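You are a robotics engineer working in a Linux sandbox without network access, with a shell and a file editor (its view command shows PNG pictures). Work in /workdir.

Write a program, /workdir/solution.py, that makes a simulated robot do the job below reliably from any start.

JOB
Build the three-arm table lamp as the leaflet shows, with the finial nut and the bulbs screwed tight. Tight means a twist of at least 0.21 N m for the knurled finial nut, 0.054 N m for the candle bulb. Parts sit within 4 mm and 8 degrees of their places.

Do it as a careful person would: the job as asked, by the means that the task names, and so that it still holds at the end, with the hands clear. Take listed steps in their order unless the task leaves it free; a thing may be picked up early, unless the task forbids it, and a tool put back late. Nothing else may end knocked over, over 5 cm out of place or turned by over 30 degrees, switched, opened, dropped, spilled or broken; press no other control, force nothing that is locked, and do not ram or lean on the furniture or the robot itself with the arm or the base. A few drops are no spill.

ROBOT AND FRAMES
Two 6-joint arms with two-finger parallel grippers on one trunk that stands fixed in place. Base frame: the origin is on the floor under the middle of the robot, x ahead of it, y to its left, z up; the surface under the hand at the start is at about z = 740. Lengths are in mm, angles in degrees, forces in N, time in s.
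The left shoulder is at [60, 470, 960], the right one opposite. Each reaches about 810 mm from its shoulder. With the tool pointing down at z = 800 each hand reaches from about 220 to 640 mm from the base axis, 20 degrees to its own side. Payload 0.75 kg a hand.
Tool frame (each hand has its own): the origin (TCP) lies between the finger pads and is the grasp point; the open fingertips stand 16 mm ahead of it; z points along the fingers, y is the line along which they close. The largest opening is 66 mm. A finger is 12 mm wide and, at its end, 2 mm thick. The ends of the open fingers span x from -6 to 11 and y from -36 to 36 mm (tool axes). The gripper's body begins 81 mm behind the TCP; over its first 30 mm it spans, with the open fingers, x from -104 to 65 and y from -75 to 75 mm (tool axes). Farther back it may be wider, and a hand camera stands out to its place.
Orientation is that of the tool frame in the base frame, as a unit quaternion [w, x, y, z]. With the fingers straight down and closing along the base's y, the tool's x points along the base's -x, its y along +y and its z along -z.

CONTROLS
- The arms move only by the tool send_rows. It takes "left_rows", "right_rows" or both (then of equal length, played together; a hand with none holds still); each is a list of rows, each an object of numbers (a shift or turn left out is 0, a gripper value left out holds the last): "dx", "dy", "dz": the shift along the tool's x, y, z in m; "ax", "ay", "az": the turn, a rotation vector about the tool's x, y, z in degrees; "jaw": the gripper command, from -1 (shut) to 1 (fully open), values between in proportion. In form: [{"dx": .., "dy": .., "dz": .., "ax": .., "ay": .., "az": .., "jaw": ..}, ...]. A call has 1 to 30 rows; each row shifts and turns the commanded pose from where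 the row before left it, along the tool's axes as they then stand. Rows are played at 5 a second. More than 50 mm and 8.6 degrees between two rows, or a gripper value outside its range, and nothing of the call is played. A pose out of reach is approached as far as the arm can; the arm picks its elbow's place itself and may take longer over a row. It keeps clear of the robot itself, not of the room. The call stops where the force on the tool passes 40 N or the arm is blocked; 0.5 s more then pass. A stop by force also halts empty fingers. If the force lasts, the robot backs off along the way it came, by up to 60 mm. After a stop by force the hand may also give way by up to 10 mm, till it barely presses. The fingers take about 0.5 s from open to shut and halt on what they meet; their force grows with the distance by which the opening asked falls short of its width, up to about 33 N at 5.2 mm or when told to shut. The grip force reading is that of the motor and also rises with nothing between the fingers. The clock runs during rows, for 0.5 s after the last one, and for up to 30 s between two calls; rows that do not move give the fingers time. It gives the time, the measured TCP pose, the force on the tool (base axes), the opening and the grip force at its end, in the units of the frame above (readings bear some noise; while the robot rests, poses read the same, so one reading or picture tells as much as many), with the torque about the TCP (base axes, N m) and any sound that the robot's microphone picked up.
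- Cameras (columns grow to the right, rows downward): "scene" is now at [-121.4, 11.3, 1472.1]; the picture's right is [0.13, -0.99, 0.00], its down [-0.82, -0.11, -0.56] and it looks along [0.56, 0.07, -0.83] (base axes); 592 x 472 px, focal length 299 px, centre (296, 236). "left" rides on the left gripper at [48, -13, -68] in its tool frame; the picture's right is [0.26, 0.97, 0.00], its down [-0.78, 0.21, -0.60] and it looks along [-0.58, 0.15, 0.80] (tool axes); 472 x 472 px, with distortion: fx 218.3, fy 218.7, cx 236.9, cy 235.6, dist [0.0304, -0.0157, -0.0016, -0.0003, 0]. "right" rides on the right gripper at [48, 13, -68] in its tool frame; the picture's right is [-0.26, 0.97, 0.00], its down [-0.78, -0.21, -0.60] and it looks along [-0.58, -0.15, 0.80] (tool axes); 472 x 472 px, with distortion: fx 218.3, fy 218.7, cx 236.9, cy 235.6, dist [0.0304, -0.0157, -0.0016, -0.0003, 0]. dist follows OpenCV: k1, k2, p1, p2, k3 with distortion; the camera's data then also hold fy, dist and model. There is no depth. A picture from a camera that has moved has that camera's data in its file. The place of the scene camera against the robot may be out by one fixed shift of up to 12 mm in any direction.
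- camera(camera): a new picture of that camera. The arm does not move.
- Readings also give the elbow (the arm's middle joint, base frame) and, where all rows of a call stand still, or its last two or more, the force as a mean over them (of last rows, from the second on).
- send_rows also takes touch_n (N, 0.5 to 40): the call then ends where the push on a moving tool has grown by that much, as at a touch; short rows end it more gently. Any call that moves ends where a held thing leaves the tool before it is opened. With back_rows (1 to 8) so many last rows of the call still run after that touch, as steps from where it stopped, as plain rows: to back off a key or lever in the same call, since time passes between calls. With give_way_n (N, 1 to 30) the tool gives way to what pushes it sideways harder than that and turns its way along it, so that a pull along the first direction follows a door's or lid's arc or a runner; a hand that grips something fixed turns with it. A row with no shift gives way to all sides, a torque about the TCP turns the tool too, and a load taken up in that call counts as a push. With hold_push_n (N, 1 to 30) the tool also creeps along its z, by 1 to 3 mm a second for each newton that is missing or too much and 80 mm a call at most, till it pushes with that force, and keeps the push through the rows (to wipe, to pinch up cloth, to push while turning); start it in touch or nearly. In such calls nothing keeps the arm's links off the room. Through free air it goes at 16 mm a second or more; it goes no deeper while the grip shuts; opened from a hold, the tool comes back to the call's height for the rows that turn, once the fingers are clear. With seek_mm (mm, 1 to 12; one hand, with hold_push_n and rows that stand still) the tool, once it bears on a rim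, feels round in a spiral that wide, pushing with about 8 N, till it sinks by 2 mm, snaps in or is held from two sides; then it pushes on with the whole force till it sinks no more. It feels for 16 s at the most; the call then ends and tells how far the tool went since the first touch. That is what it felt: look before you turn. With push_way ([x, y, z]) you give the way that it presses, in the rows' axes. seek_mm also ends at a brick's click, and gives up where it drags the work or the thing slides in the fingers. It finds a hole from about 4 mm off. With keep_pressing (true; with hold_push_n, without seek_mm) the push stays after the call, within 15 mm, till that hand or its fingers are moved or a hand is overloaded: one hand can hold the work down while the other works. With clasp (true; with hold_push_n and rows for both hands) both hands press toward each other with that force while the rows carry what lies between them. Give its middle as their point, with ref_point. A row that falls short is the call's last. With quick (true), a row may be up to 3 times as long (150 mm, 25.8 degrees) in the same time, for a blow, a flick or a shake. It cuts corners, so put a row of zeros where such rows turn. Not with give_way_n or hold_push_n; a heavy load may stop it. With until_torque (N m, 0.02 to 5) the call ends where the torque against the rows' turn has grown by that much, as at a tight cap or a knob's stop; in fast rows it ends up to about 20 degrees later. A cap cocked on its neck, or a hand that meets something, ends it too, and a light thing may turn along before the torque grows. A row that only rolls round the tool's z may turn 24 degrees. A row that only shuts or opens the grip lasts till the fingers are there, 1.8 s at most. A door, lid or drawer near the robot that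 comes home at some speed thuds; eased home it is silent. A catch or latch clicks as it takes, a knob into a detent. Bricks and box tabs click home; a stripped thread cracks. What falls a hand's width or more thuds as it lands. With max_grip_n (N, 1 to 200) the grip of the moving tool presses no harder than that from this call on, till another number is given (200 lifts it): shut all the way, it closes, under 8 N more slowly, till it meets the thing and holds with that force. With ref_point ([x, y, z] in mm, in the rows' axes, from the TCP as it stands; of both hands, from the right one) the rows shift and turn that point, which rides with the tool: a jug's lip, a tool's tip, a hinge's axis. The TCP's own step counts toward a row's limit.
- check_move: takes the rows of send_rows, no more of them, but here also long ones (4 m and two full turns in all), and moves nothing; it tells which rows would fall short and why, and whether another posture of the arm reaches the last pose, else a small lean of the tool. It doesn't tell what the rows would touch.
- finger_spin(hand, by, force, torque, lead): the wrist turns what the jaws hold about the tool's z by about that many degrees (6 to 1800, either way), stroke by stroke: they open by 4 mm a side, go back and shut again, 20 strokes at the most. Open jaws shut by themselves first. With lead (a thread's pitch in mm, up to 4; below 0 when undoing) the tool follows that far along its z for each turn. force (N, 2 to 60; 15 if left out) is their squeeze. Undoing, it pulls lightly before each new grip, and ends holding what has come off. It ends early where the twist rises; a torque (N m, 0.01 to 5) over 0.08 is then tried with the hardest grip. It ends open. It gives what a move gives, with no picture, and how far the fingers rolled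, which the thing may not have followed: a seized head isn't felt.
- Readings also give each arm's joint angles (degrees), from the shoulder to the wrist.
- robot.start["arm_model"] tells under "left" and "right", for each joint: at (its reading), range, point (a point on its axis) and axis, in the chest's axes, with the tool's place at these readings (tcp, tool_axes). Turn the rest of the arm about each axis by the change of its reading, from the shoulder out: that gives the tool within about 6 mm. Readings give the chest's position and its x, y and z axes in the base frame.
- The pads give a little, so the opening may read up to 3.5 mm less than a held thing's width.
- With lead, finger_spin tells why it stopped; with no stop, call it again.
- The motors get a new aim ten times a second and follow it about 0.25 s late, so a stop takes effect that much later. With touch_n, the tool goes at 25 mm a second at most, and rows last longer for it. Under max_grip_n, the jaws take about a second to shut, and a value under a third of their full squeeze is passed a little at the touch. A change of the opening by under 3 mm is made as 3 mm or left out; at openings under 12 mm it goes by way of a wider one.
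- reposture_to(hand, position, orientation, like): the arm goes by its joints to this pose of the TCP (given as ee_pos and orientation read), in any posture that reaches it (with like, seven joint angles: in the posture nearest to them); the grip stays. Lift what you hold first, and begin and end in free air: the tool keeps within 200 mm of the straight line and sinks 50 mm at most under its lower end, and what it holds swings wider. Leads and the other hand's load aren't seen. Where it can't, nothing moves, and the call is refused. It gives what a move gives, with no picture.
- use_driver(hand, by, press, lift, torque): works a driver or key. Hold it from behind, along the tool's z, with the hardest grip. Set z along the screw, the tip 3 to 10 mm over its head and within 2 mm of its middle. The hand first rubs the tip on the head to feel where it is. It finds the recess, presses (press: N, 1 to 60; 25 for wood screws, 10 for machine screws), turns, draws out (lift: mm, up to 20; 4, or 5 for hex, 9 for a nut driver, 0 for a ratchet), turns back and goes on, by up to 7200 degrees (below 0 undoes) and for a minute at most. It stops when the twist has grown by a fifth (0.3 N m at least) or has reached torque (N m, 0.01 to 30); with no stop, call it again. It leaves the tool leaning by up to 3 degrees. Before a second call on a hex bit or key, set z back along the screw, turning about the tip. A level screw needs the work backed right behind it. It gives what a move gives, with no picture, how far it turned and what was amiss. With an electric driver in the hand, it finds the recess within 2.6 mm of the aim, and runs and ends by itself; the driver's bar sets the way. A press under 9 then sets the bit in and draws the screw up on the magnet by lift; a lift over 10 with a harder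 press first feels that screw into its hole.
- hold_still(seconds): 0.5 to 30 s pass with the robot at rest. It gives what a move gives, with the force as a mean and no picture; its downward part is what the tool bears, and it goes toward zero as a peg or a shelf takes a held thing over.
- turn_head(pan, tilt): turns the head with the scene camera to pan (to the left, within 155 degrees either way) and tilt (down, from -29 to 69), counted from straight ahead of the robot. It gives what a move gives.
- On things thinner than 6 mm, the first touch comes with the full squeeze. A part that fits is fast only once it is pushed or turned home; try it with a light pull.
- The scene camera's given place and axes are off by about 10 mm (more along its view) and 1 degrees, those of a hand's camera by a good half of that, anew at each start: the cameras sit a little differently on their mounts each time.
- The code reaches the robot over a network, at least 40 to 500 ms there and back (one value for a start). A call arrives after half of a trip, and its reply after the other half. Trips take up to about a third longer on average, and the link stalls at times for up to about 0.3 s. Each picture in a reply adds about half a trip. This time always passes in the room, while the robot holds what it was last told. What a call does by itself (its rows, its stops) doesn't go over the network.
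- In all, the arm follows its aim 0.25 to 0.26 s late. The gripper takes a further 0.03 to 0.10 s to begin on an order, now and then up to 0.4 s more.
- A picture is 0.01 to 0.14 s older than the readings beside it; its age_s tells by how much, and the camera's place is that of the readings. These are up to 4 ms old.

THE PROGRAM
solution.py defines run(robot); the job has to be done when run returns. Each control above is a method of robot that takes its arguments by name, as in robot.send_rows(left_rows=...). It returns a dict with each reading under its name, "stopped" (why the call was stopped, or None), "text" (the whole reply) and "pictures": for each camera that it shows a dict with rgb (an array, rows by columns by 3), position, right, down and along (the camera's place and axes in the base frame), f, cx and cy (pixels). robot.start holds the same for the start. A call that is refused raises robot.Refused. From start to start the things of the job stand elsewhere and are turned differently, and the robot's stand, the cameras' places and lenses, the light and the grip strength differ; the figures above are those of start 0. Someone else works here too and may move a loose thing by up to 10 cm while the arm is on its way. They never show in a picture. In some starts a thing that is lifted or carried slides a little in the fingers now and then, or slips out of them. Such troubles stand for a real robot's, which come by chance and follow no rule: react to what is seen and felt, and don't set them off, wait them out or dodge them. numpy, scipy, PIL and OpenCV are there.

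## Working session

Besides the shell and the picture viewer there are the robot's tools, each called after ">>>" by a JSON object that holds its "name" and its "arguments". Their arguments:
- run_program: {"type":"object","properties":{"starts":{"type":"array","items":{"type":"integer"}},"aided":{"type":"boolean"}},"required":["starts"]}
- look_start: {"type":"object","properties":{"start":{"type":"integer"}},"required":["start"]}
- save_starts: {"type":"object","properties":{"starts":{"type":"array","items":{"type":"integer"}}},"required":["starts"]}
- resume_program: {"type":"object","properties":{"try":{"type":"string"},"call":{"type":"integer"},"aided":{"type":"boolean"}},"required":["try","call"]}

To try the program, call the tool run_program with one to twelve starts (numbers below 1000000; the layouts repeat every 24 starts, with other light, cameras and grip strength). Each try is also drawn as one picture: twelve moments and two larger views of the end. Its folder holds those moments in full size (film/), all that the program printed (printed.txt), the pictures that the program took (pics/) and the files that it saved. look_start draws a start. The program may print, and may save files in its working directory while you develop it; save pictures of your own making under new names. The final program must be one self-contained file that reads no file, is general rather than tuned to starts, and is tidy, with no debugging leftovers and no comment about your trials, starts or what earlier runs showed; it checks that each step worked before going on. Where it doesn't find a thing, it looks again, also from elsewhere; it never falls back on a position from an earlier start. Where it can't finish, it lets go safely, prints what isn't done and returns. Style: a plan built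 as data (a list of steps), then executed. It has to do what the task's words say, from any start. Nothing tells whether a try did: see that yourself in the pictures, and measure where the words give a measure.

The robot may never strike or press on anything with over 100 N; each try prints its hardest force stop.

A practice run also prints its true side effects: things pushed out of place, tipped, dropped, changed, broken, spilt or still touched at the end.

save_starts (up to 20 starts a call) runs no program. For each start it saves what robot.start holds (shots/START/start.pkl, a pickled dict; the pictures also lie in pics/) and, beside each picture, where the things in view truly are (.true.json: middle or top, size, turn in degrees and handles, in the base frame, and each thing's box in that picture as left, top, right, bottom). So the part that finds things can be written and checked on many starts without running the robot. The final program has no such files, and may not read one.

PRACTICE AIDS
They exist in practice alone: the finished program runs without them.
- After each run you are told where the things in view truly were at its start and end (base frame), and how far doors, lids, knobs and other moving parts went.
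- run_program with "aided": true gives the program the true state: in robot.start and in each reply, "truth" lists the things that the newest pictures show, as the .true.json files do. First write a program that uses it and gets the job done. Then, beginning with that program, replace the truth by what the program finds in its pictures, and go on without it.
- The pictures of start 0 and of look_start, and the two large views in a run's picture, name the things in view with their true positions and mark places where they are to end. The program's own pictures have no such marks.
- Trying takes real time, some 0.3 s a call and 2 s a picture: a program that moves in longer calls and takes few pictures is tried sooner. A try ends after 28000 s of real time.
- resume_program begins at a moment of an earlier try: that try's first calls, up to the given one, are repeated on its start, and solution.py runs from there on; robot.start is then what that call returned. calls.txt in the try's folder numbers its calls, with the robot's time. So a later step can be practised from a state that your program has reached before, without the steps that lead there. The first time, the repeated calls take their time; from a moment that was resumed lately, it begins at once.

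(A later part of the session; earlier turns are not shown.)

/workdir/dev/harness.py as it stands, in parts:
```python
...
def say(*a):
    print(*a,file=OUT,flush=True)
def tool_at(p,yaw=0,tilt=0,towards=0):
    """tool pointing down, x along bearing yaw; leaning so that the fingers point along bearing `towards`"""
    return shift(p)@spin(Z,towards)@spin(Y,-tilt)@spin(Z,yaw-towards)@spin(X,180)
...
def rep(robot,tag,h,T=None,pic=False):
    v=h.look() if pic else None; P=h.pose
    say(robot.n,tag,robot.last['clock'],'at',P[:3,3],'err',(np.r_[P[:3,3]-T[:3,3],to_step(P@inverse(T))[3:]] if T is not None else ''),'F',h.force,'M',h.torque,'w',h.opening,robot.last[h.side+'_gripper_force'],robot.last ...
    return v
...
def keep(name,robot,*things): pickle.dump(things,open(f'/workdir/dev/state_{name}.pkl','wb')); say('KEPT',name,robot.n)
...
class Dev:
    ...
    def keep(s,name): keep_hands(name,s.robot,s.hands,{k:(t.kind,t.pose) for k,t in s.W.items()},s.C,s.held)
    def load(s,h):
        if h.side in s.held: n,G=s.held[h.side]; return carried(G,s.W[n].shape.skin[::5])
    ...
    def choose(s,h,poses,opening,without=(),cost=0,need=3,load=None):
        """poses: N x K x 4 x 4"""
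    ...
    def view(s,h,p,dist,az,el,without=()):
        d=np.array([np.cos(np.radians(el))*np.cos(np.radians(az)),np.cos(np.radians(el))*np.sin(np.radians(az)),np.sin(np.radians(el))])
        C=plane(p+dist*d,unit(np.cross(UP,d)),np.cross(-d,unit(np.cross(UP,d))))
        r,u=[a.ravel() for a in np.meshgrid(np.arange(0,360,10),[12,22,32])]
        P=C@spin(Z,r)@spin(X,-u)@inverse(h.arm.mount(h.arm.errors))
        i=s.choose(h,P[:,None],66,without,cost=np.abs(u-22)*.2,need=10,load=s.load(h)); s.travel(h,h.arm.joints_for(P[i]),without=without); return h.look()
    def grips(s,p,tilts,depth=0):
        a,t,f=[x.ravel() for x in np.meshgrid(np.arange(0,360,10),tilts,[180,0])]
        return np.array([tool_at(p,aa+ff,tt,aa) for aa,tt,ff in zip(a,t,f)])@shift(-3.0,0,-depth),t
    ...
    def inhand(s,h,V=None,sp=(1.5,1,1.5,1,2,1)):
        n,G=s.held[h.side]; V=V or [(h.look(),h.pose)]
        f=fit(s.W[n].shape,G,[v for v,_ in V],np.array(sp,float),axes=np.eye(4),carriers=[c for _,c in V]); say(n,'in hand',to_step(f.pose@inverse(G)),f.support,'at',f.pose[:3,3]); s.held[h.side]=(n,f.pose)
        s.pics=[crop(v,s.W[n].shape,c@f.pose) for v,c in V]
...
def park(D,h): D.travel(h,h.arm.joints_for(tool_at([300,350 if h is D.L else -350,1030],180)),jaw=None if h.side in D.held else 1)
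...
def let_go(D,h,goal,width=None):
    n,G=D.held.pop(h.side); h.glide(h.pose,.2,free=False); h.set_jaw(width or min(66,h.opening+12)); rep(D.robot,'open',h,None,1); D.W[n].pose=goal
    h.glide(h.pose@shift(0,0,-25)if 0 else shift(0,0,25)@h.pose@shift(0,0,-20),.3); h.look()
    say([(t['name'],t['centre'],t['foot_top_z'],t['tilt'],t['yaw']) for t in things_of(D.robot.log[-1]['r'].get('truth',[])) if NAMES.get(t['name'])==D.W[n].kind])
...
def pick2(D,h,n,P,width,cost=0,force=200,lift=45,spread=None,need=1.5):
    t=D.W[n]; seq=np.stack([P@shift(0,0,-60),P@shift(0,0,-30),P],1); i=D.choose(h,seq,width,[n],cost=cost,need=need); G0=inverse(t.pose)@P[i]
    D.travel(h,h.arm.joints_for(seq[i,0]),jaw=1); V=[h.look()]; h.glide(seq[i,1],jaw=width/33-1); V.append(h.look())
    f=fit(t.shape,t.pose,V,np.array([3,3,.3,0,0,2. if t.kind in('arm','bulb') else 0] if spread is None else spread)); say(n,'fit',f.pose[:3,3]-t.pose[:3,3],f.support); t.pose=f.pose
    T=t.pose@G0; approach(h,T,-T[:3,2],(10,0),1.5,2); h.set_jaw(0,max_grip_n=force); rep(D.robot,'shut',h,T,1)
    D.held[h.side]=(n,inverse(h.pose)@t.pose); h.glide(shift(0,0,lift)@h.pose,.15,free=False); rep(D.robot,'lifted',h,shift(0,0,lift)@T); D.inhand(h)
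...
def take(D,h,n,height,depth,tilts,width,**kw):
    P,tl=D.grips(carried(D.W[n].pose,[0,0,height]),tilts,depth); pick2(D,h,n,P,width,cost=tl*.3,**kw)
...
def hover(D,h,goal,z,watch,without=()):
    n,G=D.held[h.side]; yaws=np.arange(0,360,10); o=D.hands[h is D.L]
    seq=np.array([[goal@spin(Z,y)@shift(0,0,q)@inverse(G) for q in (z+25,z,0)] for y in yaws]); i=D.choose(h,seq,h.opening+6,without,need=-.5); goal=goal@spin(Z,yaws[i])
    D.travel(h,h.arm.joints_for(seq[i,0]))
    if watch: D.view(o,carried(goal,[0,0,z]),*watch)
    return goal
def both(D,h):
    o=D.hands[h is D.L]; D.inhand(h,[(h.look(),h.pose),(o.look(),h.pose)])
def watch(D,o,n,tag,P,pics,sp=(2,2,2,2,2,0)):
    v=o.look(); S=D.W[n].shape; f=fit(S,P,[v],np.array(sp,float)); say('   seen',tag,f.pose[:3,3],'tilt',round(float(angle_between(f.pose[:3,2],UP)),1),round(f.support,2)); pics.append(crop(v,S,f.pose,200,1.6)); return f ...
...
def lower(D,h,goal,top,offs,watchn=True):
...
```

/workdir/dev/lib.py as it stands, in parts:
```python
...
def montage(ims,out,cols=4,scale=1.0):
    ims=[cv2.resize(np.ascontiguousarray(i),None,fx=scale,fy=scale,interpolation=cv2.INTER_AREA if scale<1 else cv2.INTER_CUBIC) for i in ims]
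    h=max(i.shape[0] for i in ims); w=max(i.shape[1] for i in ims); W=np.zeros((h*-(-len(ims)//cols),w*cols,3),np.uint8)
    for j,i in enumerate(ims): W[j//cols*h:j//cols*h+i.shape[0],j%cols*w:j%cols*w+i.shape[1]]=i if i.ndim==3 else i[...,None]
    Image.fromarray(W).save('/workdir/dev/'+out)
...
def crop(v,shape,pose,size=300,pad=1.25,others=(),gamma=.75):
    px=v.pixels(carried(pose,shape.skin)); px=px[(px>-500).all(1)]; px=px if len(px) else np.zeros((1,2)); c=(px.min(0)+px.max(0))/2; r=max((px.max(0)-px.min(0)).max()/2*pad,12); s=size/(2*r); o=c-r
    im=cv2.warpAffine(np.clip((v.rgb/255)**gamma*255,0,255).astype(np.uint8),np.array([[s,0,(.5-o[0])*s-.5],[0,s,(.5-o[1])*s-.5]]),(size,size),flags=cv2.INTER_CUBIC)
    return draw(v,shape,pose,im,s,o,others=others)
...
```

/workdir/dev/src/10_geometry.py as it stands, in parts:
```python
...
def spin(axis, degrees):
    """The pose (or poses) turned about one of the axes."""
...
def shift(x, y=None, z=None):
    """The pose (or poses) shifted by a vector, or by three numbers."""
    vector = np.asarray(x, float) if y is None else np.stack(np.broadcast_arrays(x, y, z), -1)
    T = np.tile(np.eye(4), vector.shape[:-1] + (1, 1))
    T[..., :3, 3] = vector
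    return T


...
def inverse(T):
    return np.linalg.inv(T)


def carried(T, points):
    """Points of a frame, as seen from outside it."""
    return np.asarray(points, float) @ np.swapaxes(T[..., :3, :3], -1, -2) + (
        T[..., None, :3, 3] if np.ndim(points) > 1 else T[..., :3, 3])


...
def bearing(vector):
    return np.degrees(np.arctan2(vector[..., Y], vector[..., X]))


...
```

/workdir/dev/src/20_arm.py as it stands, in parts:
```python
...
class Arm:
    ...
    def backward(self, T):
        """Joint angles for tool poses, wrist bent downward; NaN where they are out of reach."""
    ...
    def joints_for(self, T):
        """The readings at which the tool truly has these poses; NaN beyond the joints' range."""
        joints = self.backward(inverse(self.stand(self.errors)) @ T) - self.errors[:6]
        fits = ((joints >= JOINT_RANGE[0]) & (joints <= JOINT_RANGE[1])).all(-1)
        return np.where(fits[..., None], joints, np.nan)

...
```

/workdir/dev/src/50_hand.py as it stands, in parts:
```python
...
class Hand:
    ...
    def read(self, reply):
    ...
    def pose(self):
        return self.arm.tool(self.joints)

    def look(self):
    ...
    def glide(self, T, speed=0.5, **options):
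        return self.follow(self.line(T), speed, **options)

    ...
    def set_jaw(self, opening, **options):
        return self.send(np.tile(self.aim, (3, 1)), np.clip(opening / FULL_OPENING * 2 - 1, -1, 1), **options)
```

```bash
cd /workdir; sed 's/ err  / /; s/None {}//; s/  */ /g' runs/034_start0/out.txt | cut -c1-190 | grep -v '^ e ' | head -70
```

```text
 seen [ 434.93 -109.13 900.68] 0.36 hand off [ 0.6 -0.17 0.39]
5 shut 953.4 at [ 432.1 -109.32 920.67] F [2.7 2.4 0.4] M [-0.21 -0.13 -0.03] w 26.4 32.8 
8 turned 971.0 at [ 434.5 -111.57 919.64] F [ 7.3 6.8 -0.5] M [-0.11 0.08 0.23] w 26.6 33.4 
 by 277.6682205955731
 truth [('foot', [434.0, -109.0, 829.0], [749.0, 909.0], 0, -84.0)]
 seen [ 434.64 -108.78 899.66] 0.4 hand off [ 1.14 -1.18 -0.62]
14 shut 987.8 at [ 432.85 -109.28 918.91] F [9.4 9.4 0.4] M [-0.22 0.14 -0.02] w 26.6 32.2 
17 turned 1004.3 at [ 434.26 -108.49 919.46] F [8.7 7.2 0.6] M [-0.09 0.13 0.25] w 26.4 33.4 
 by 277.5665907078549
 truth [('foot', [433.0, -113.0, 829.0], [749.0, 909.0], 0, -89.0)]
 seen [ 434.95 -109.79 898.02] 0.18 hand off [ 0.45 -0.22 1.6 ]
23 shut 1020.8 at [ 432.89 -113.25 919.36] F [ 4.1 2.7 -0.1] M [ 0.12 0.04 -0.02] w 27.1 33.6 
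25 turned 1028.6 at [ 442.3 -121.86 922.32] F [-0.7 -0.5 -0.1] M [-0.01 0.06 0. ] w 0.0 24.2 stopped in row 19 (right hand): the held thing left the tool; the commanded pose is now the measu
 by 89.1346506801607
 truth [('foot', [430.0, -108.0, 829.0], [749.0, 909.0], 0, -95.0)]
chose (np.float64(0.8207647714112015), np.int64(51), np.float64(12.0)) [ 45.02 38.08 49.48 7.18 78.08 -76.5 ]
chose (np.float64(2.1218516633043256), np.int64(50), np.float64(12.0)) [ 60.88 39.75 55.73 -34.48 75.04 10.36]
chose (np.float64(4.721069340633954), np.int64(70), np.float64(12.0)) [ 33.15 25.18 111.02 113.66 46.3 42.02]
arm [443.59 -93.71 879.3 ] 71.1135157535414 [0. 0.01 1. ] 0.06416644348431388
KEPT t 34
chose (np.float64(23.6786033383029), np.int64(31), np.float64(3.359923706441009)) [45.98 40.77 89.58 2.48 68.81 11.9 ]
pan0 fit [-0.08 0.42 0.13] 0.5631331681623049
43 shut 1073.4 at [334.03 176.85 768.51] err [-1.18 0.06 0.2 0.01 0.12 -0.18] F [ 1.2 -0.3 5. ] M [ 0.1 -0.14 -0.05] w 56.3 32.5 
44 lifted 1078.0 at [333.78 176.99 810.89] err [-1.44 0.21 -2.43 0.25 0.63 -0.25] F [ 0.6 -1.2 -4.7] M [-0.12 -0.13 0. ] w 56.3 32.5 
pan0 in hand [ 0.09 -0.8 0.02 -0.1 -0.57 -0.13] 0.5062391983236615 at [-0.94 -0.23 20.35]
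chose (np.float64(10.336787522505396), np.int64(15), np.float64(12.0)) [ 48.98 47.84 46.95 4.28 64.84 159.62]
chose (np.float64(4.9522550994915395), np.int64(54), np.float64(12.0)) [ 55.65 17.28 105.21 -85.78 26.79 89.23]
pan0 in hand [-0.08 -0.04 -0.19 -0.2 0.5 -0.08] 0.4072417526537746 at [-0.85 -0.2 20.16]
hover [ 2.57 0.52 38.66]
54 try 1102.9 at [472.12 -10.64 941.08] F [ 8.3 -8.5 3.6] M [ 0.09 0.09 -0.02] w 56.3 32.5 
pan0 in hand [-0.06 0.04 0.07 0.1 0.08 0.04] 0.3531023189472499 at [-0.88 -0.2 20.23]
tried [ 5.1 -0.89 33.65]
pan0 in hand [-0. -0.02 0.05 -0.11 -0.02 -0.04] 0.40109092959881354 at [-0.89 -0.18 20.28]
hover [-0.28 0.72 37.85]
62 try 1114.7 at [467.07 -8.08 941.2 ] F [ 2.8 -3.3 1.8] M [-0.05 -0.11 -0.03] w 56.3 32.5 
pan0 in hand [-0.1 0.07 0.09 0.18 0.13 0.07] 0.3570921465603932 at [-0.94 -0.17 20.37]
tried [-0.1 1.49 33.92]
pan0 in hand [ 0.2 -0.14 0.04 -0.46 -0.67 -0.18] 0.386063455035263 at [-0.98 -0.15 20.4 ]
hover [ 0.81 1.01 35.49]
70 try 1126.4 at [469.69 -10.97 941.17] F [ 8.1 -11. 4.1] M [ 0.08 -0.02 0.02] w 56.3 32.8 
pan0 in hand [-0.09 0.07 0.01 0.3 0.32 0.12] 0.3661775098603113 at [-0.95 -0.19 20.42]
tried [ 2.02 -0.59 33.87]
73 down 1132.2 at [474.78 -14.12 937.75] F [ 0.8 1.2 19.4] M [ 0.13 -0.09 0.03] w 56.3 33.1 
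pan0 in hand [ 0.38 0.1 -1.1 0.69 1.13 0.26] 0.33141161852015566 at [-0.17 -0.34 19.34]
down [ 9.46 -5.53 31.57]
78 open 1138.0 at [473.48 -15.76 937.02] F [1.1 0.2 0.5] M [-0.18 -0.05 -0.03] w 66.0 0.1 
[('drip pan', [565.0, 113.0, 755.0], [749.0, 761.0], 0, -77.0), ('drip pan', [488.0, 188.0, 755.0], [749.0, 761.0], 0, -90.0), ('drip pan', [585.0, 191.0, 755.0], [749.0, 761.0], 0, -91.0)]
KEPT u 80
chose (np.float64(8.029166973350357), np.int64(51), np.float64(8.137040138244629)) [35.69 53.48 61.55 19.03 61.17 94.27]
sleeve1 fit [ 0.45 -0.09 0. ] 0.0028730508766999794
89 shut 1158.8 at [491.06 96.75 776.16] err [ 0.48 -0.02 -1.22 -0.03 0.21 -0.19] F [-5.3 2.9 2.3] M [ 0.02 -0.04 -0.02] w 0.0 25.0 
90 lifted 1163.6 at [490.9 97.24 820.99] err [ 0.32 0.47 -1.38 0.22 0.41 -0.34] F [ 5.9 -3.5 -4. ] M [-0.09 -0.12 0.06] w 0.0 24.4 
sleeve1 in hand [ 0.05 -0. 0.02 -0. -0. -0. ] 0.0013813272386245152 at [-3.28 0.35 27.72]
chose (np.float64(15.695882939099143), np.int64(2), np.float64(11.773258209228516)) [ 47.75 49.99 40.65 7.57 71.12 149.59]
sleeve1 in hand [-0.51 0.46 -0.37 -0.06 0.12 0.04] 0.06901880734637449 at [-3.73 0.83 27.35]
hover [ 1.69 0.44 36.61]
98 try 1179.0 at [471.13 -8.73 940.38] F [ 8. -9.6 0.2] M [ 0.15 0.02 -0.03] w 0.0 25.1 
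sleeve1 in hand [-0.29 0.32 1.41 -0.03 0.19 0.02] 0.0893986190134779 at [-3.93 1.16 28.78]
tried [ 1.27 0.1 20.38]
101 down 1184.0 at [468.97 -7.65 919.48] F [ 6.2 -6.6 0.2] M [ 0.16 -0.01 0.02] w 0.0 25.0 
sleeve1 in hand [-1.17 0.24 0.21 0.01 -0.18 0.04] 0.03797134196700028 at [-5.19 1.39 28.97]
down [-0.65 2.39 -0.79]
106 open 1190.0 at [468.18 -5.76 918.91] F [ 4.9 -5.7 -1.8] M [-0.08 -0.04 -0.02] w 12.1 0.1 
[('candle sleeve', [539.0, 75.0, 763.0], [749.0, 777.0], 0, 14.0), ('candle sleeve', [503.0, 147.0, 763.0], [749.0, 777.0], 0, 112.0), ('candle sleeve', [543.0, -159.0, 763.0], [749.0, 777.0
KEPT v 109
```

View /workdir/dev/b.png

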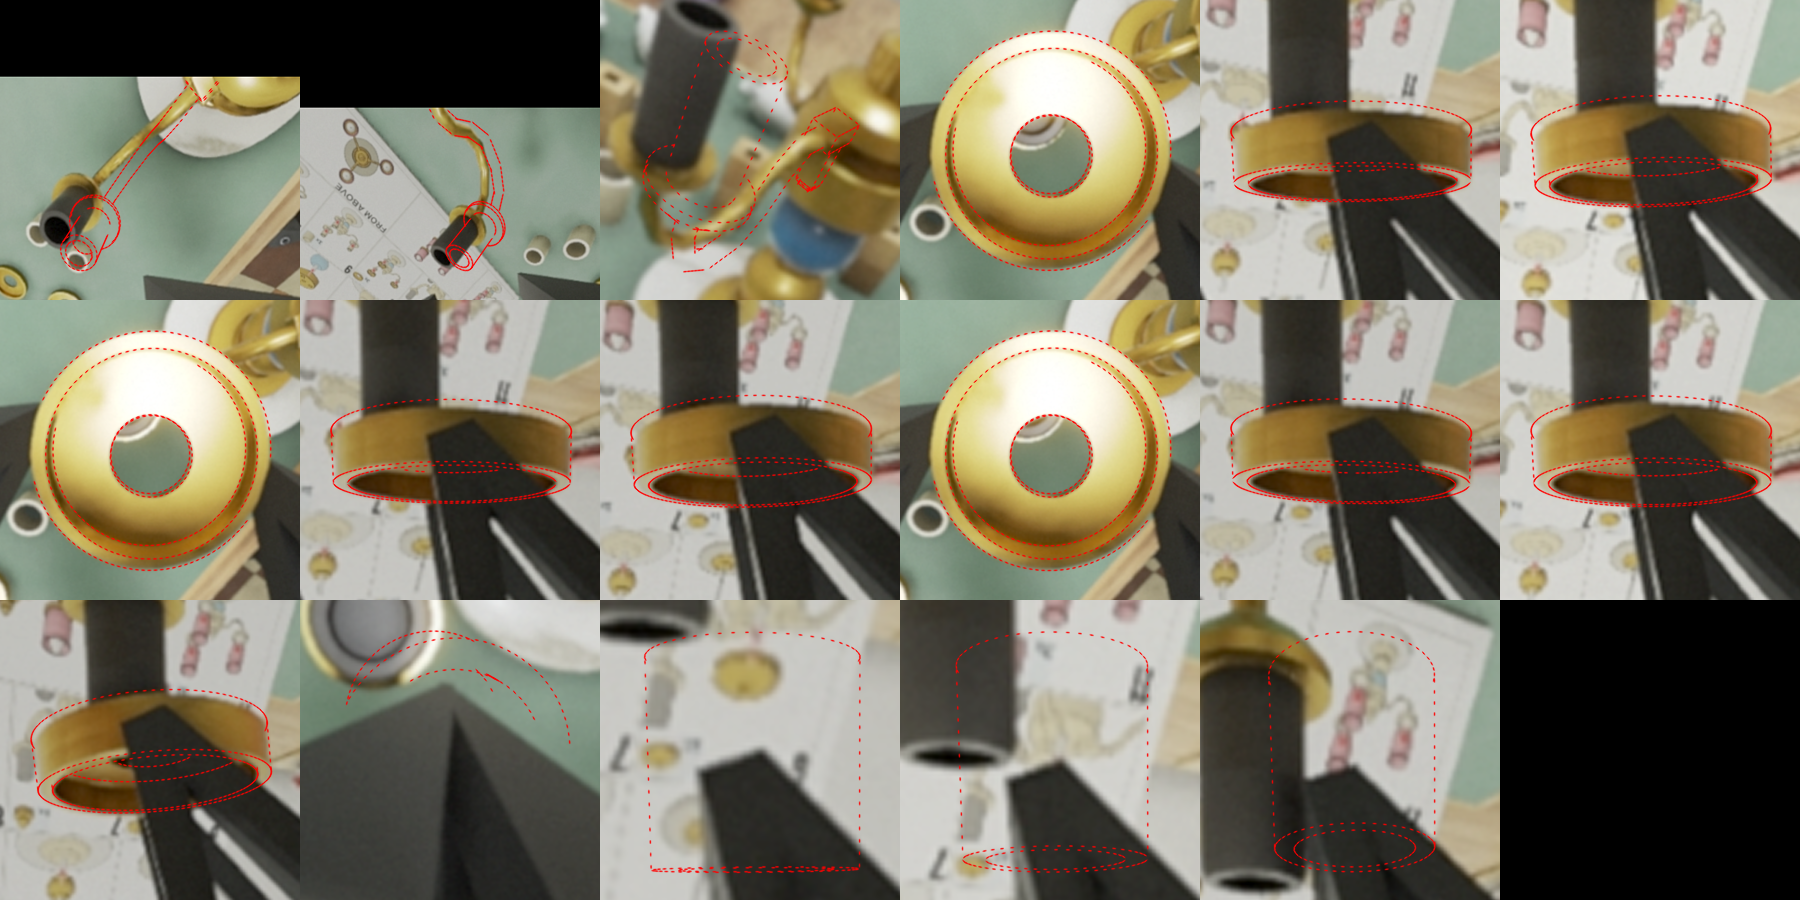

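```bash
cd /workdir; cat > solution.py <<'E'
exec(open('/workdir/dev/harness.py').read())
def experiment(robot):
    D=Dev(robot,'t'); L,R=D.hands; C=np.array([430,-108.])
    for n in ('foot','stem','bead','hub','cover','nut'): D.W[n].pose[:2,3]=C
    for n,b in zip(('arm0','arm1','arm2'),(58,178,-62)): D.W[n].pose=shift(*C,878)@spin(Z,b)@shift(18,0,0)
    pics=[]; V=[D.view(R,carried(D.W[n].pose,[82,0,30]),150,az,el) for n,az,el in(('arm0',-100,60),('arm1',-100,60),('arm2',-100,60),('arm2',-170,40))]; V.append(D.view(L,carried(D.W['arm0'].pose,[82,0,30]),170,100,30))
    for n in ('arm0','arm1','arm2'):
        A=D.W[n]; f=fit(A.shape,A.pose,V,np.array([2,2,1,1,1,3.]),reaches=(9,5,2.5,1.2)); say('arm',f.pose[:3,3],bearing(f.pose[:3,0]),f.pose[:3,2],f.support); A.pose=f.pose; pics.append(crop(V[int(n[3])],A.shape,A.pose))
    park(D,R); S=D.W['arm0'].pose@shift(82,0,0)
    take(D,L,'pan0',8,13,[20,25],66,need=.3); goal=hover(D,L,S@shift(0,0,10),34,(150,-150,15),['arm0'])
    pics+=lower(D,L,goal,34,[(2.5,0),(0,0),(0,0)])[1:]; let_go(D,L,goal); montage(pics,'b.png',6,.8); D.keep('u')
    take(D,L,'sleeve1',20,10,[20,25],45,need=.3); goal=hover(D,L,S@shift(0,0,13.4),30.6,None,['arm0','pan0'])
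    pics+=lower(D,L,goal,30.6,[(2.5,0),(0,0),(0,0)])[1:]; let_go(D,L,goal); montage(pics,'b.png',6,.8); park(D,L)
    B=D.W['bulb0']; c=carried(B.pose,[0,0,35]); V=[D.view(R,c,170,az,el) for az,el in((180,70),(-120,50),(150,45))]
    f=fit(B.shape,B.pose,V,np.array([3,3,2,4,4,6.]),reaches=(9,5,2.5,1.2)); say('bulb',carried(f.pose,[0,0,35]),f.pose[:3,2],f.support); B.pose=f.pose; pics+=[crop(v,B.shape,B.pose) for v in V]; montage(pics,'b.png',6,.8); D.keep('v')
E
```

```text
(no output)
```

>>> {"name": "resume_program", "arguments": {"try": "034_start0", "call": 441, "aided": true}}

```text
start 0: the program ran to its end; ended at 1110 s after 22 calls; force stops 0; side effects: lamp pan0 is still touched; picture: runs/035_start0/film.png
truly, at the start (base frame, mm): lamp foot middle [513.0, -50.0, 829.0], turned -90.0 degrees; brass stem middle [365.0, -169.0, 767.0], turned 66.0 degrees; china bead middle [400.0, 21.0, 764.0], turned -114.0 degrees; lamp hub middle [423.0, 100.0, 762.0], turned -90.0 degrees; hub cover middle [373.0, -42.0, 756.0], turned -90.0 degrees; lamp arm middle [383.0, -262.0, 800.0], turned -90.0 degrees; drip pan middle [329.0, 180.0, 755.0], turned 77.0 degrees; candle sleeve middle [541.0, 77.0, 763.0], turned 12.0 degrees; tulip shade middle [408.0, 246.0, 783.0], turned 79.0 degrees; lamp arm middle [478.0, -262.0, 800.0], turned -90.0 degrees; drip pan middle [488.0, 188.0, 755.0], turned -90.0 degrees; candle sleeve middle [488.0, 91.0, 763.0], turned 56.0 degrees; tulip shade middle [380.0, 382.0, 774.0], turned -44.0 degrees; lamp arm middle [573.0, -262.0, 800.0], turned -90.0 degrees; drip pan middle [583.0, 188.0, 755.0], turned -90.0 degrees; candle sleeve middle [543.0, -159.0, 763.0], turned -45.0 degrees
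truly, at the end (base frame, mm): lamp foot middle [430.0, -108.0, 829.0], turned -95.0 degrees; brass stem middle [430.0, -108.0, 803.0], turned 158.0 degrees; china bead middle [430.0, -108.0, 836.0], turned 156.0 degrees; lamp hub middle [430.0, -108.0, 864.0], turned 59.0 degrees; hub cover middle [430.0, -108.0, 892.0], turned -94.0 degrees; lamp arm middle [464.0, -53.0, 883.0], turned 58.0 degrees; drip pan middle [327.0, 179.0, 799.0], turned 77.0 degrees; candle sleeve middle [541.0, 77.0, 763.0], turned 12.0 degrees; tulip shade middle [408.0, 246.0, 783.0], turned 79.0 degrees; lamp arm middle [366.0, -106.0, 883.0], turned 178.0 degrees; drip pan middle [488.0, 188.0, 755.0], turned -90.0 degrees; candle sleeve middle [488.0, 91.0, 763.0], turned 56.0 degrees; tulip shade middle [380.0, 382.0, 774.0], turned -44.0 degrees; lamp arm middle [461.0, -165.0, 883.0], turned -62.0 degrees; drip pan middle [583.0, 188.0, 755.0], turned -90.0 degrees; tulip shade middle [551.0, 294.0, 783.0], turned 59.0 degrees
Traceback (most recent call last):
  File "<string>", line 23, in run
  File "solution.py", line 10, in experiment
    take(D,L,'pan0',8,13,[20,25],66,need=.3); goal=hover(D,L,S@shift(0,0,10),34,(150,-150,15),['arm0'])
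                                                   ~~~~~^^^^^^^^^^^^^^^^^^^^^^^^^^^^^^^^^^^^^^^^^^^^^^^
  File "<string>", line 204, in hover
  File "<string>", line 90, in choose
<run_path>.Trouble: no pose
```

```bash
cd /workdir; grep '^arm' runs/035_start0/out.txt; sed -i "s/8,13,\[20,25\],66/8.5,13,[30],66/; s/20,10,\[20,25\],45/20,10,[30],45/" solution.py; cd dev; python - <<'E'
exec(open('harness.py').read())
OUT=sys.stdout
class R: start=pickle.load(open('/workdir/shots/0/start.pkl','rb'))
D=Dev(R,'t'); h=D.L
for n,b in zip(('arm0','arm1','arm2'),(58,178,-62)): D.W[n].pose=shift(430,-108,878)@spin(Z,b)@shift(18,0,0)
S=D.W['arm0'].pose@shift(82,0,0)
for n,ht,dp,w,z,top in(('pan0',8.5,13,66,10,34),('sleeve1',20,10,45,13.4,30.6)):
    P,tl=D.grips(carried(D.W[n].pose,[0,0,ht]),[30],dp); seq=np.stack([P@shift(0,0,-60),P@shift(0,0,-30),P],1); i=D.choose(h,seq,w,[n],need=.3); G=inverse(P[i])@D.W[n].pose
    seq=np.array([[S@shift(0,0,z)@spin(Z,y)@shift(0,0,q)@inverse(G) for q in (top+25,top,0)] for y in range(0,360,10)]); D.choose(h,seq,w,['arm0'],need=-.5)
E
```

```text
arm [440.79 -91.73 878.4 ] 58.40068037750822 [ 0.   -0.01  1.  ] 0.35700211630751855
arm [ 412.3  -106.91  878.05] 178.0798546897442 [0.01 0.01 1.  ] 0.2816078165822142
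arm [ 440.6  -124.05  877.76] -61.937872484842494 [0.   0.02 1.  ] 0.333311884731003
chose (np.float64(18.380425691859084), np.int64(31), np.float64(3.392116167510949)) [44.97 47.59 79.25  4.08 82.16 10.94]
chose (np.float64(6.0065203884841445), np.int64(15), np.float64(12.0)) [ 45.31  47.29  50.75  16.48  57.78 138.02]
chose (np.float64(2.9604736555727915), np.int64(58), np.float64(11.844039956157985)) [ 37.26  43.42  84.98  30.44  29.83 -60.18]
chose (np.float64(5.342305995980716), np.int64(1), np.float64(12.0)) [ 49.26  44.34  53.3    2.93  52.58 -12.41]
```

>>> {"name": "resume_program", "arguments": {"try": "034_start0", "call": 441, "aided": true}}

```text
start 0: the program ran to its end; ended at 1235 s after 84 calls; force stops 0; side effects: none; picture: runs/036_start0/film.png
truly, at the start (base frame, mm): lamp foot middle [513.0, -50.0, 829.0], turned -90.0 degrees; brass stem middle [365.0, -169.0, 767.0], turned 66.0 degrees; china bead middle [400.0, 21.0, 764.0], turned -114.0 degrees; lamp hub middle [423.0, 100.0, 762.0], turned -90.0 degrees; hub cover middle [373.0, -42.0, 756.0], turned -90.0 degrees; lamp arm middle [383.0, -262.0, 800.0], turned -90.0 degrees; drip pan middle [329.0, 180.0, 755.0], turned 77.0 degrees; candle sleeve middle [541.0, 77.0, 763.0], turned 12.0 degrees; tulip shade middle [408.0, 246.0, 783.0], turned 79.0 degrees; lamp arm middle [478.0, -262.0, 800.0], turned -90.0 degrees; drip pan middle [488.0, 188.0, 755.0], turned -90.0 degrees; candle sleeve middle [488.0, 91.0, 763.0], turned 56.0 degrees; tulip shade middle [380.0, 382.0, 774.0], turned -44.0 degrees; lamp arm middle [573.0, -262.0, 800.0], turned -90.0 degrees; drip pan middle [583.0, 188.0, 755.0], turned -90.0 degrees; candle sleeve middle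 [543.0, -159.0, 763.0], turned -45.0 degrees
truly, at the end (base frame, mm): lamp foot middle [430.0, -108.0, 829.0], turned -96.0 degrees; brass stem middle [430.0, -108.0, 803.0], turned 158.0 degrees; china bead middle [430.0, -108.0, 836.0], turned 156.0 degrees; lamp hub middle [430.0, -108.0, 864.0], turned 59.0 degrees; hub cover middle [430.0, -108.0, 892.0], turned -94.0 degrees; lamp arm middle [466.0, -55.0, 883.0], turned 55.0 degrees; drip pan middle [487.0, -26.0, 895.0], turned -151.0 degrees; candle sleeve middle [541.0, 77.0, 763.0], turned 12.0 degrees; tulip shade middle [408.0, 246.0, 783.0], turned 79.0 degrees; lamp arm middle [366.0, -106.0, 883.0], turned 178.0 degrees; drip pan middle [488.0, 188.0, 755.0], turned -90.0 degrees; candle sleeve middle [488.0, -25.0, 907.0], turned 69.0 degrees; tulip shade middle [380.0, 382.0, 774.0], turned -44.0 degrees; lamp arm middle [461.0, -165.0, 883.0], turned -62.0 degrees; drip pan middle [583.0, 188.0, 755.0], turned -90.0 degrees; candle sleeve middle [543.0, -159.0, 763.0], turned -45.0 degrees
```

```bash
cd /workdir; sed 's/ err  / /; s/None {}//; s/  */ /g' runs/036_start0/out.txt | cut -c1-190 | grep -v '^ e \|^chose\|in hand' | head -70
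```

```text
arm [440.88 -91.73 878.52] 58.4598686492157 [ 0. -0.01 1. ] 0.354441410624796
arm [ 412.43 -107.04 878.13] 177.9055918793136 [0.01 0.01 1. ] 0.2866825123040466
arm [ 440.68 -123.99 877.72] -61.984100729347766 [0. 0.02 1. ] 0.3379431031904442
pan0 fit [-0.13 0.65 0.33] 0.6389580107468428
20 shut 1105.0 at [336.81 176.52 768.15] err [ 0.06 0.43 0.56 -0.16 -0.09 -0.12] F [ 3.6 -2.8 5.1] M [0.02 0.12 0.04] w 56.1 32.8 
21 lifted 1109.8 at [337.29 176.12 813.2 ] err [ 0.54 0.02 0.6 0.13 0.01 -0.19] F [ 2.1 -1.8 -3.6] M [-0.14 -0.07 0.02] w 56.1 32.8 
hover [ 4.13 0.46 41.01]
31 try 1133.8 at [488.61 -14.86 940.53] F [ 2.5 -2.1 9.4] M [-0.14 0.05 0.03] w 56.3 32.9 
tried [ 6.89 -1.95 33.05]
hover [-0.02 0.13 40.19]
39 try 1146.0 at [480.67 -14.14 933.19] F [ 2.2 -1.7 1.6] M [ 0.18 0.04 -0.01] w 56.3 33.2 
tried [-0.43 -0.81 25.24]
42 down 1151.6 at [480.9 -14.04 908.38] F [-0.8 1.7 1.6] M [ 0.12 0.09 -0.05] w 56.3 33.1 
down [-0.01 -1.45 0.92]
47 open 1157.3 at [479.9 -15.23 905.75] F [ 4.2 -2.9 0.7] M [ 0.01 -0.09 -0.01] w 66.0 0.1 
[('drip pan', [483.0, -24.0, 895.0], [889.0, 901.0], 0, -149.0), ('drip pan', [488.0, 188.0, 755.0], [749.0, 761.0], 0, -90.0), ('drip pan', [583.0, 188.0, 755.0], [749.0, 761.0], 0, -90.0)]
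KEPT u 49
sleeve1 fit [ 0.67 -0.14 -0.23] 0.7138114243866238
58 shut 1177.1 at [490.08 98.61 775.45] err [ 0.09 0.26 -0.48 0.32 -0.33 -0.52] F [-3.1 3.4 2.6] M [ 0.1 0.09 -0.12] w 27.1 32.7 
59 lifted 1181.8 at [489.54 96.2 817.31] err [-0.45 -2.15 -3.62 0.29 0.02 -0.67] F [ 1. -0.9 -4.1] M [-0.08 -0.07 0.09] w 27.1 33.1 
hover [ 1.75 -0.4 38.53]
67 try 1196.9 at [485.43 -15.04 938.46] F [ 11. -10.1 0.8] M [ 0.14 0.07 -0.03] w 27.1 33.1 
tried [ 2.42 -0.85 19.43]
70 down 1201.8 at [487.16 -15.64 918.53] F [ 3.3 -2.2 6.5] M [ 0.08 0.2 -0.12] w 27.1 32.7 
down [ 4.49 -1.62 -0.33]
75 open 1207.5 at [488.85 -14.83 914.72] F [ 1.7 -2.2 1.3] M [ 0.12 0.02 -0.02] w 39.2 0.0 
[('candle sleeve', [541.0, 77.0, 763.0], [749.0, 777.0], 0, 12.0), ('candle sleeve', [488.0, -25.0, 907.0], [892.0, 921.0], 0, 69.0), ('candle sleeve', [543.0, -159.0, 763.0], [749.0, 777.0]
bulb [ 490.26 -342.31 764.57] [-0.96 -0.26 -0.05] 0.4059094219557634
KEPT v 84
```

View /workdir/dev/b.png

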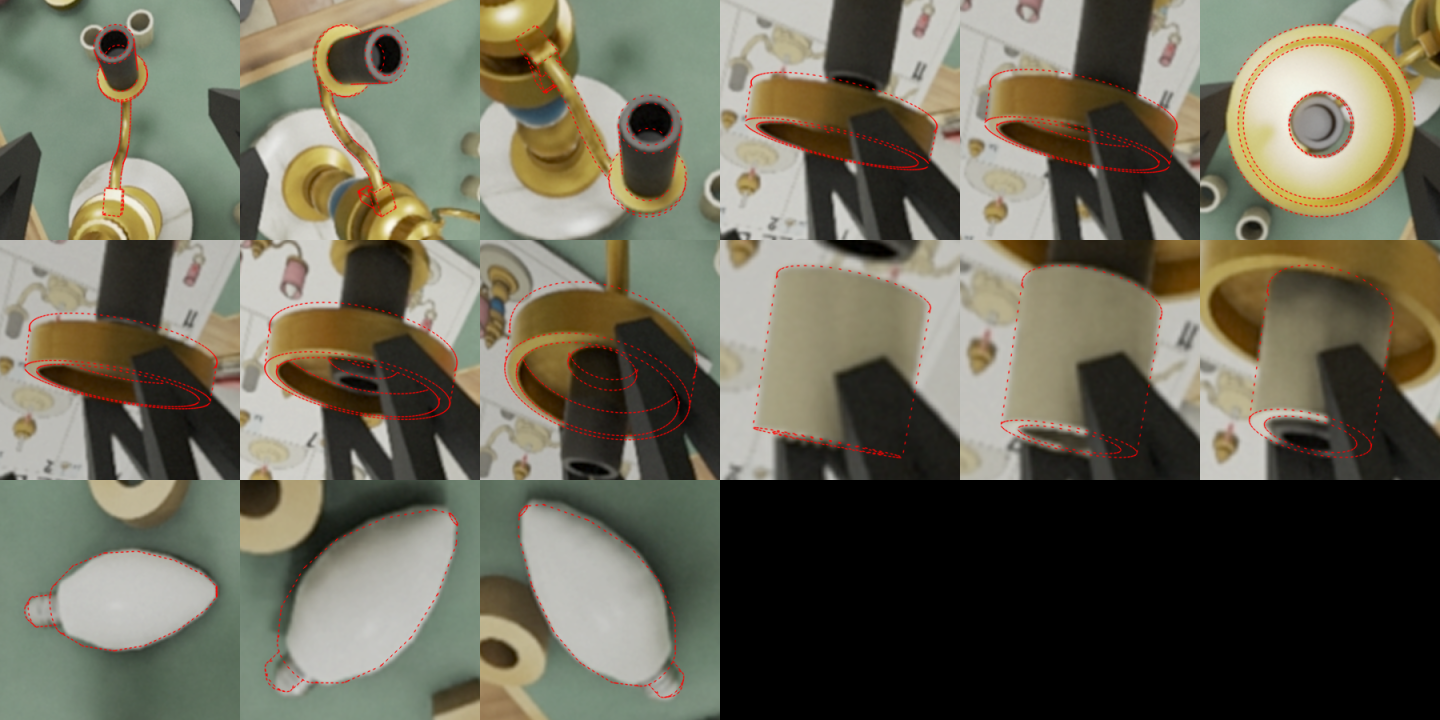

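```bash
cd /workdir; cat > solution.py <<'E'
exec(open('/workdir/dev/harness.py').read())
def experiment(robot):
    D=Dev(robot,'v'); L,R=D.hands; B=D.W['bulb0']; c=carried(B.pose,[0,0,34]); b=bearing(-B.pose[:3,2]); ts=np.repeat([35,40,45],2)
    P=np.array([tool_at(c,b+f,t,b) for t,f in zip(ts,[0,180]*3)])@shift(-3,0,-10)
    pick2(D,R,'bulb0',P,50,cost=-ts*1.,force=15,need=.5,spread=[2,2,1,1,1,2]); pics=D.pics
    S=D.W['arm2'].pose@shift(82,0,44); goal=hover(D,R,S@shift(0,0,-13),18,None,['arm2']); G=lambda:D.held['right'][1]
    at=lambda z:goal@shift(0,0,z)@inverse(G()); rel=lambda:(R.pose@G())[:3,3]-S[:3,3]
    R.glide(at(27),.4); D.inhand(R,sp=(1,1,1,1,3,1)); pics+=D.pics; R.glide(at(18),.4); R.look(); say('hover',rel())
    try: D.view(L,S[:3,3]+[0,0,10],230,135,15); both(D,R); pics+=D.pics
    except Trouble as e: say(e)
    say('hover',rel()); montage(pics,'b.png',6,.8); D.keep('w')
    R.glide(shift(0,0,-12-rel()[2])@R.pose,.08,free=False); rep(robot,'try',R); both(D,R); say('tried',rel()); pics+=D.pics
    R.glide(shift(0,0,-6)@R.pose,.08,free=False); rep(robot,'try',R); both(D,R); say('tried',rel(),(R.pose@G())[:3,2]); pics+=D.pics; Q=R.pose@G()
    R.glide(R.pose,.2,free=False); R.set_jaw(40); rep(robot,'open',R,None,1); Q=watch(D,L,'bulb0','open',Q,pics,(2,2,2,5,5,0)); R.set_jaw(50); D.held={}; B.pose=Q
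    R.glide(R.pose@shift(0,0,-50),.3); B.pose=watch(D,L,'bulb0','away',Q,pics,(2,2,2,5,5,0)); B.pose=watch(D,R,'bulb0','away',B.pose,pics,(2,2,2,5,5,0)); montage(pics,'b.png',6,.8); D.keep('x')
E
cd dev; python - <<'E'
exec(open('harness.py').read())
OUT=sys.stdout
class R: start=pickle.load(open('/workdir/shots/0/start.pkl','rb'))
D=Dev(R,'v'); h=D.R; B=D.W['bulb0']; c=carried(B.pose,[0,0,34]); b=bearing(-B.pose[:3,2]); ts=np.repeat([35,40,45],2)
P=np.array([tool_at(c,b+f,t,b) for t,f in zip(ts,[0,180]*3)])@shift(-3,0,-10); print(h.arm.joints_for(P))
seq=np.stack([P@shift(0,0,-60),P@shift(0,0,-30),P],1); i=D.choose(h,seq,50,['bulb0'],cost=-ts*1.,need=.5); G=inverse(P[i])@B.pose
S=D.W['arm2'].pose@shift(82,0,31)
seq=np.array([[S@spin(Z,y)@shift(0,0,q)@inverse(G) for q in (43,18,0)] for y in range(0,360,10)]); D.choose(h,seq,40,['arm2'],need=-.5)
E
```

```text
[[nan nan nan nan nan nan]
 [nan nan nan nan nan nan]
 [nan nan nan nan nan nan]
 [nan nan nan nan nan nan]
 [nan nan nan nan nan nan]
 [nan nan nan nan nan nan]]Traceback (most recent call last):
  File "<stdin>", line 6, in <module>
  File "<string>", line 90, in choose
Trouble: no pose
```

```bash
cd /workdir/dev; python - <<'E'
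exec(open('harness.py').read())
OUT=sys.stdout
class R: start=pickle.load(open('/workdir/shots/0/start.pkl','rb'))
D=Dev(R,'v'); h=D.R; B=D.W['bulb0']; c=carried(B.pose,[0,0,34]); b=bearing(-B.pose[:3,2])
print([(j['range']) for j in R.start['arm_model']['right']['joints']] if 'joints' in R.start['arm_model']['right'] else R.start['arm_model']['right'])
for t in (0,10,20,30,45):
  for f in (0,180):
    P=tool_at(c,b+f,t,b)@shift(-3,0,-10); print(t,f,h.arm.backward(P)); G=inverse(P)@B.pose
    for a in ('arm2','arm1','arm0'):
        S=D.W[a].pose@shift(82,0,31); seq=np.array([[S@spin(Z,y)@shift(0,0,q)@inverse(G) for q in (43,18,0)] for y in range(0,360,10)])
        try: D.choose(h,seq,40,[a],need=-.5)
        except Trouble: print('  none',a)
E
```

```text
{'at': [61.28, 21.1, 0.0, 63.87, 0.06, 95.96, 60.97], 'range': [[-175.0, 175.0], [-104.0, 70.0], [0.0, 0.0], [2.0, 178.0], [-175.0, 175.0], [-105.0, 126.0], [-175.0, 175.0]], 'point': [[60.0, -470.0, -48.1], [60.0, -470.0, 0.0], [60.0, -470.0, 0.0], [138.6, -326.6, 258.5], [234.3, -151.9, 276.0], [282.2, -64.5, 284.8], [281.3, -65.9, 180.1]], 'axis': [[0.0, 0.0, 1.0], [-0.8769, 0.4806, 0.0], [0.0, 0.0, 0.0], [-0.8769, 0.4806, 0.0], [0.4787, 0.8736, 0.0878], [-0.877, 0.4805, 0.001], [-0.0087, -0.0137, -0.9999]], 'slides': [False, False, False, False, False, False, False], 'tcp': [280.6, -67.2, 85.1], 'tool_axes': [[-1.0, -0.0046, 0.008], [-0.0047, 0.9999, -0.0136], [-0.0079, -0.0137, -0.9999]]}
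0 0 [  16.53   34.91   96.23   -0.     48.86 -178.72]
chose (np.float64(5.358805228792483), np.int64(15), np.float64(12.0)) [   7.03   37.12  100.87  103.09   88.56 -137.69]
chose (np.float64(4.617952777195021), np.int64(16), np.float64(12.0)) [ 76.94  40.11  95.4  -80.95 103.13 135.75]
chose (np.float64(4.1521153371306765), np.int64(30), np.float64(12.0)) [  61.7    48.01   78.61 -104.45   75.45  131.08]
0 180 [16.52 35.76 94.54  0.   49.7   1.26]
chose (np.float64(3.110948199938882), np.int64(6), np.float64(11.59967041015625)) [  49.76   30.28  119.07 -120.45   78.57  -25.37]
chose (np.float64(3.930651341002227), np.int64(29), np.float64(12.0)) [ 23.82  33.18 112.21 101.49  92.04  35.69]
chose (np.float64(4.489522914610107), np.int64(30), np.float64(12.0)) [  61.67   48.77   78.44 -104.65   75.61  -48.32]
10 0 [  16.65   30.47  106.     -0.44   33.53 -178.26]
chose (np.float64(2.56824025921251), np.int64(5), np.float64(12.0)) [  52.48   27.45  111.48 -100.3    72.91  139.69]
chose (np.float64(4.107323282580705), np.int64(18), np.float64(12.0)) [ 76.73  25.81 114.36 -89.09  81.97 139.93]
chose (np.float64(3.401286083023996), np.int64(31), np.float64(12.0)) [  59.29   38.94   88.49 -105.4    59.77  131.77]
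10 180 [ 16.63  31.1  104.47  -0.42  34.43   1.7 ]
chose (np.float64(2.919612879120324), np.int64(6), np.float64(12.0)) [  49.74   24.41  119.14 -113.25   66.89  -32.62]
chose (np.float64(3.6094700973187606), np.int64(29), np.float64(12.0)) [ 23.93  27.7  112.38  94.85  83.68  41.67]
chose (np.float64(3.801001768572292), np.int64(31), np.float64(12.0)) [  59.36   39.57   88.66 -105.85   60.09  -47.35]
20 0 [  16.78   27.57  114.78   -1.72   17.67 -176.93]
chose (np.float64(2.2259767619574187), np.int64(5), np.float64(12.0)) [ 51.47  23.11 109.86 -90.35  64.26 129.9 ]
chose (np.float64(3.8404803030476273), np.int64(19), np.float64(12.0)) [ 73.94  16.5  121.08 -90.63  65.96 135.31]
chose (np.float64(2.842288801644963), np.int64(32), np.float64(11.183380126953125)) [  55.5    31.9    93.63 -104.61   42.36  127.03]
20 180 [ 16.76  27.93 113.41  -1.61  18.67   2.93]
chose (np.float64(2.789828116138653), np.int64(6), np.float64(12.0)) [  48.92   19.63  117.45 -102.79   56.12  -43.47]
chose (np.float64(3.305958379745032), np.int64(29), np.float64(12.0)) [ 24.97  22.87 111.51  86.93  76.13  49.33]
chose (np.float64(3.7247899992667928), np.int64(31), np.float64(12.0)) [ 58.69  36.22  86.8  -92.18  52.5  -59.87]
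30 0 [  16.93   26.51  122.43  -37.79    1.36 -140.77]
chose (np.float64(1.823578037895178), np.int64(6), np.float64(12.0)) [ 47.06  15.92 113.4  -86.53  47.46 119.22]
chose (np.float64(3.5398070877690566), np.int64(20), np.float64(12.0)) [ 68.98   8.62 124.46 -88.69  48.63 124.83]
chose (np.float64(2.6022013655569434), np.int64(32), np.float64(12.0)) [ 54.41  30.26  89.   -80.87  36.42 103.63]
30 180 [ 16.9   26.54 121.26 -20.44   2.36  21.85]
chose (np.float64(2.737404289115428), np.int64(6), np.float64(12.0)) [ 47.38  16.31 114.1  -87.46  47.72 -59.22]
chose (np.float64(3.016569937295957), np.int64(29), np.float64(12.0)) [ 26.89  18.95 109.63  77.34  69.89  58.78]
chose (np.float64(3.8101125276506087), np.int64(31), np.float64(12.0)) [ 57.47  34.28  82.89 -74.25  48.11 -76.93]
45 0 [  17.17   29.05  131.21 -176.83   25.27   -1.51]
chose (np.float64(1.2777429727203784), np.int64(7), np.float64(12.0)) [ 40.58  11.64 109.44 -54.3   33.52  78.78]
chose (np.float64(2.9299326645408277), np.int64(21), np.float64(12.0)) [ 61.4    3.52 120.69 -58.58  32.25  84.96]
chose (np.float64(2.522780472274761), np.int64(34), np.float64(9.86666488647461)) [ 46.27  27.5   84.37 -14.38  25.19  24.05]
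45 180 [  17.14   28.51  130.43 -176.72   23.96  178.33]
chose (np.float64(2.7171059649881886), np.int64(12), np.float64(12.0)) [ 20.46  11.76 109.85  61.97  34.23  99.89]
chose (np.float64(2.6423515190431135), np.int64(29), np.float64(12.0)) [ 31.2   15.21 105.08  59.66  64.16  76.  ]
chose (np.float64(3.0891768944663283), np.int64(1), np.float64(12.0)) [ 36.65  29.92  81.21  48.11  36.85 120.23]
```

```bash
cd /workdir; sed -i 's/ts=np.repeat(\[35,40,45\],2)/ts=np.repeat([0,5,10],2)/' solution.py; grep -c "\[0,5,10\]" solution.py
```

```text
1
```

>>> {"name": "resume_program", "arguments": {"try": "036_start0", "call": 525, "aided": true}}

```text
start 0: the program ran to its end; ended at 1235 s after 0 calls; force stops 0; side effects: none; picture: runs/037_start0/film.png
truly, at the start (base frame, mm): lamp foot middle [513.0, -50.0, 829.0], turned -90.0 degrees; brass stem middle [365.0, -169.0, 767.0], turned 66.0 degrees; china bead middle [400.0, 21.0, 764.0], turned -114.0 degrees; lamp hub middle [423.0, 100.0, 762.0], turned -90.0 degrees; hub cover middle [373.0, -42.0, 756.0], turned -90.0 degrees; lamp arm middle [383.0, -262.0, 800.0], turned -90.0 degrees; drip pan middle [329.0, 180.0, 755.0], turned 77.0 degrees; candle sleeve middle [541.0, 77.0, 763.0], turned 12.0 degrees; tulip shade middle [408.0, 246.0, 783.0], turned 79.0 degrees; lamp arm middle [478.0, -262.0, 800.0], turned -90.0 degrees; drip pan middle [488.0, 188.0, 755.0], turned -90.0 degrees; candle sleeve middle [488.0, 91.0, 763.0], turned 56.0 degrees; tulip shade middle [380.0, 382.0, 774.0], turned -44.0 degrees; lamp arm middle [573.0, -262.0, 800.0], turned -90.0 degrees; drip pan middle [583.0, 188.0, 755.0], turned -90.0 degrees; candle sleeve middle [543.0,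 -159.0, 763.0], turned -45.0 degrees
truly, at the end (base frame, mm): lamp foot middle [430.0, -108.0, 829.0], turned -96.0 degrees; brass stem middle [430.0, -108.0, 803.0], turned 158.0 degrees; china bead middle [430.0, -108.0, 836.0], turned 156.0 degrees; lamp hub middle [430.0, -108.0, 864.0], turned 59.0 degrees; hub cover middle [430.0, -108.0, 892.0], turned -94.0 degrees; lamp arm middle [466.0, -55.0, 883.0], turned 55.0 degrees; drip pan middle [487.0, -26.0, 895.0], turned -151.0 degrees; candle sleeve middle [541.0, 77.0, 763.0], turned 12.0 degrees; tulip shade middle [408.0, 246.0, 783.0], turned 79.0 degrees; lamp arm middle [366.0, -106.0, 883.0], turned 178.0 degrees; drip pan middle [488.0, 188.0, 755.0], turned -90.0 degrees; candle sleeve middle [488.0, -25.0, 907.0], turned 69.0 degrees; tulip shade middle [380.0, 382.0, 774.0], turned -44.0 degrees; lamp arm middle [461.0, -165.0, 883.0], turned -62.0 degrees; drip pan middle [583.0, 188.0, 755.0], turned -90.0 degrees; candle sleeve middle [543.0, -159.0, 763.0], turned -45.0 degrees
Traceback (most recent call last):
  File "<string>", line 23, in run
  File "solution.py", line 5, in experiment
    pick2(D,R,'bulb0',P,50,cost=-ts*1.,force=15,need=.5,spread=[2,2,1,1,1,2]); pics=D.pics
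    ~~~~~^^^^^^^^^^^^^^^^^^^^^^^^^^^^^^^^^^^^^^^^^^^^^^^^^^^^^^^^^^^^^^^^^^^^
  File "<string>", line 159, in pick2
  File "<string>", line 90, in choose
<run_path>.Trouble: no pose
```

```bash
cd /workdir; sed 's/ err  / /; s/None {}//; s/  */ /g' runs/037_start0/out.txt | cut -c1-190 | grep -v '^ e ' | head -70
```

```text
Traceback (most recent call last):
 File "<string>", line 23, in run
 File "solution.py", line 5, in experiment
 pick2(D,R,'bulb0',P,50,cost=-ts*1.,force=15,need=.5,spread=[2,2,1,1,1,2]); pics=D.pics
 ~~~~~^^^^^^^^^^^^^^^^^^^^^^^^^^^^^^^^^^^^^^^^^^^^^^^^^^^^^^^^^^^^^^^^^^^^
 File "<string>", line 159, in pick2
 File "<string>", line 90, in choose
<run_path>.Trouble: no pose
```

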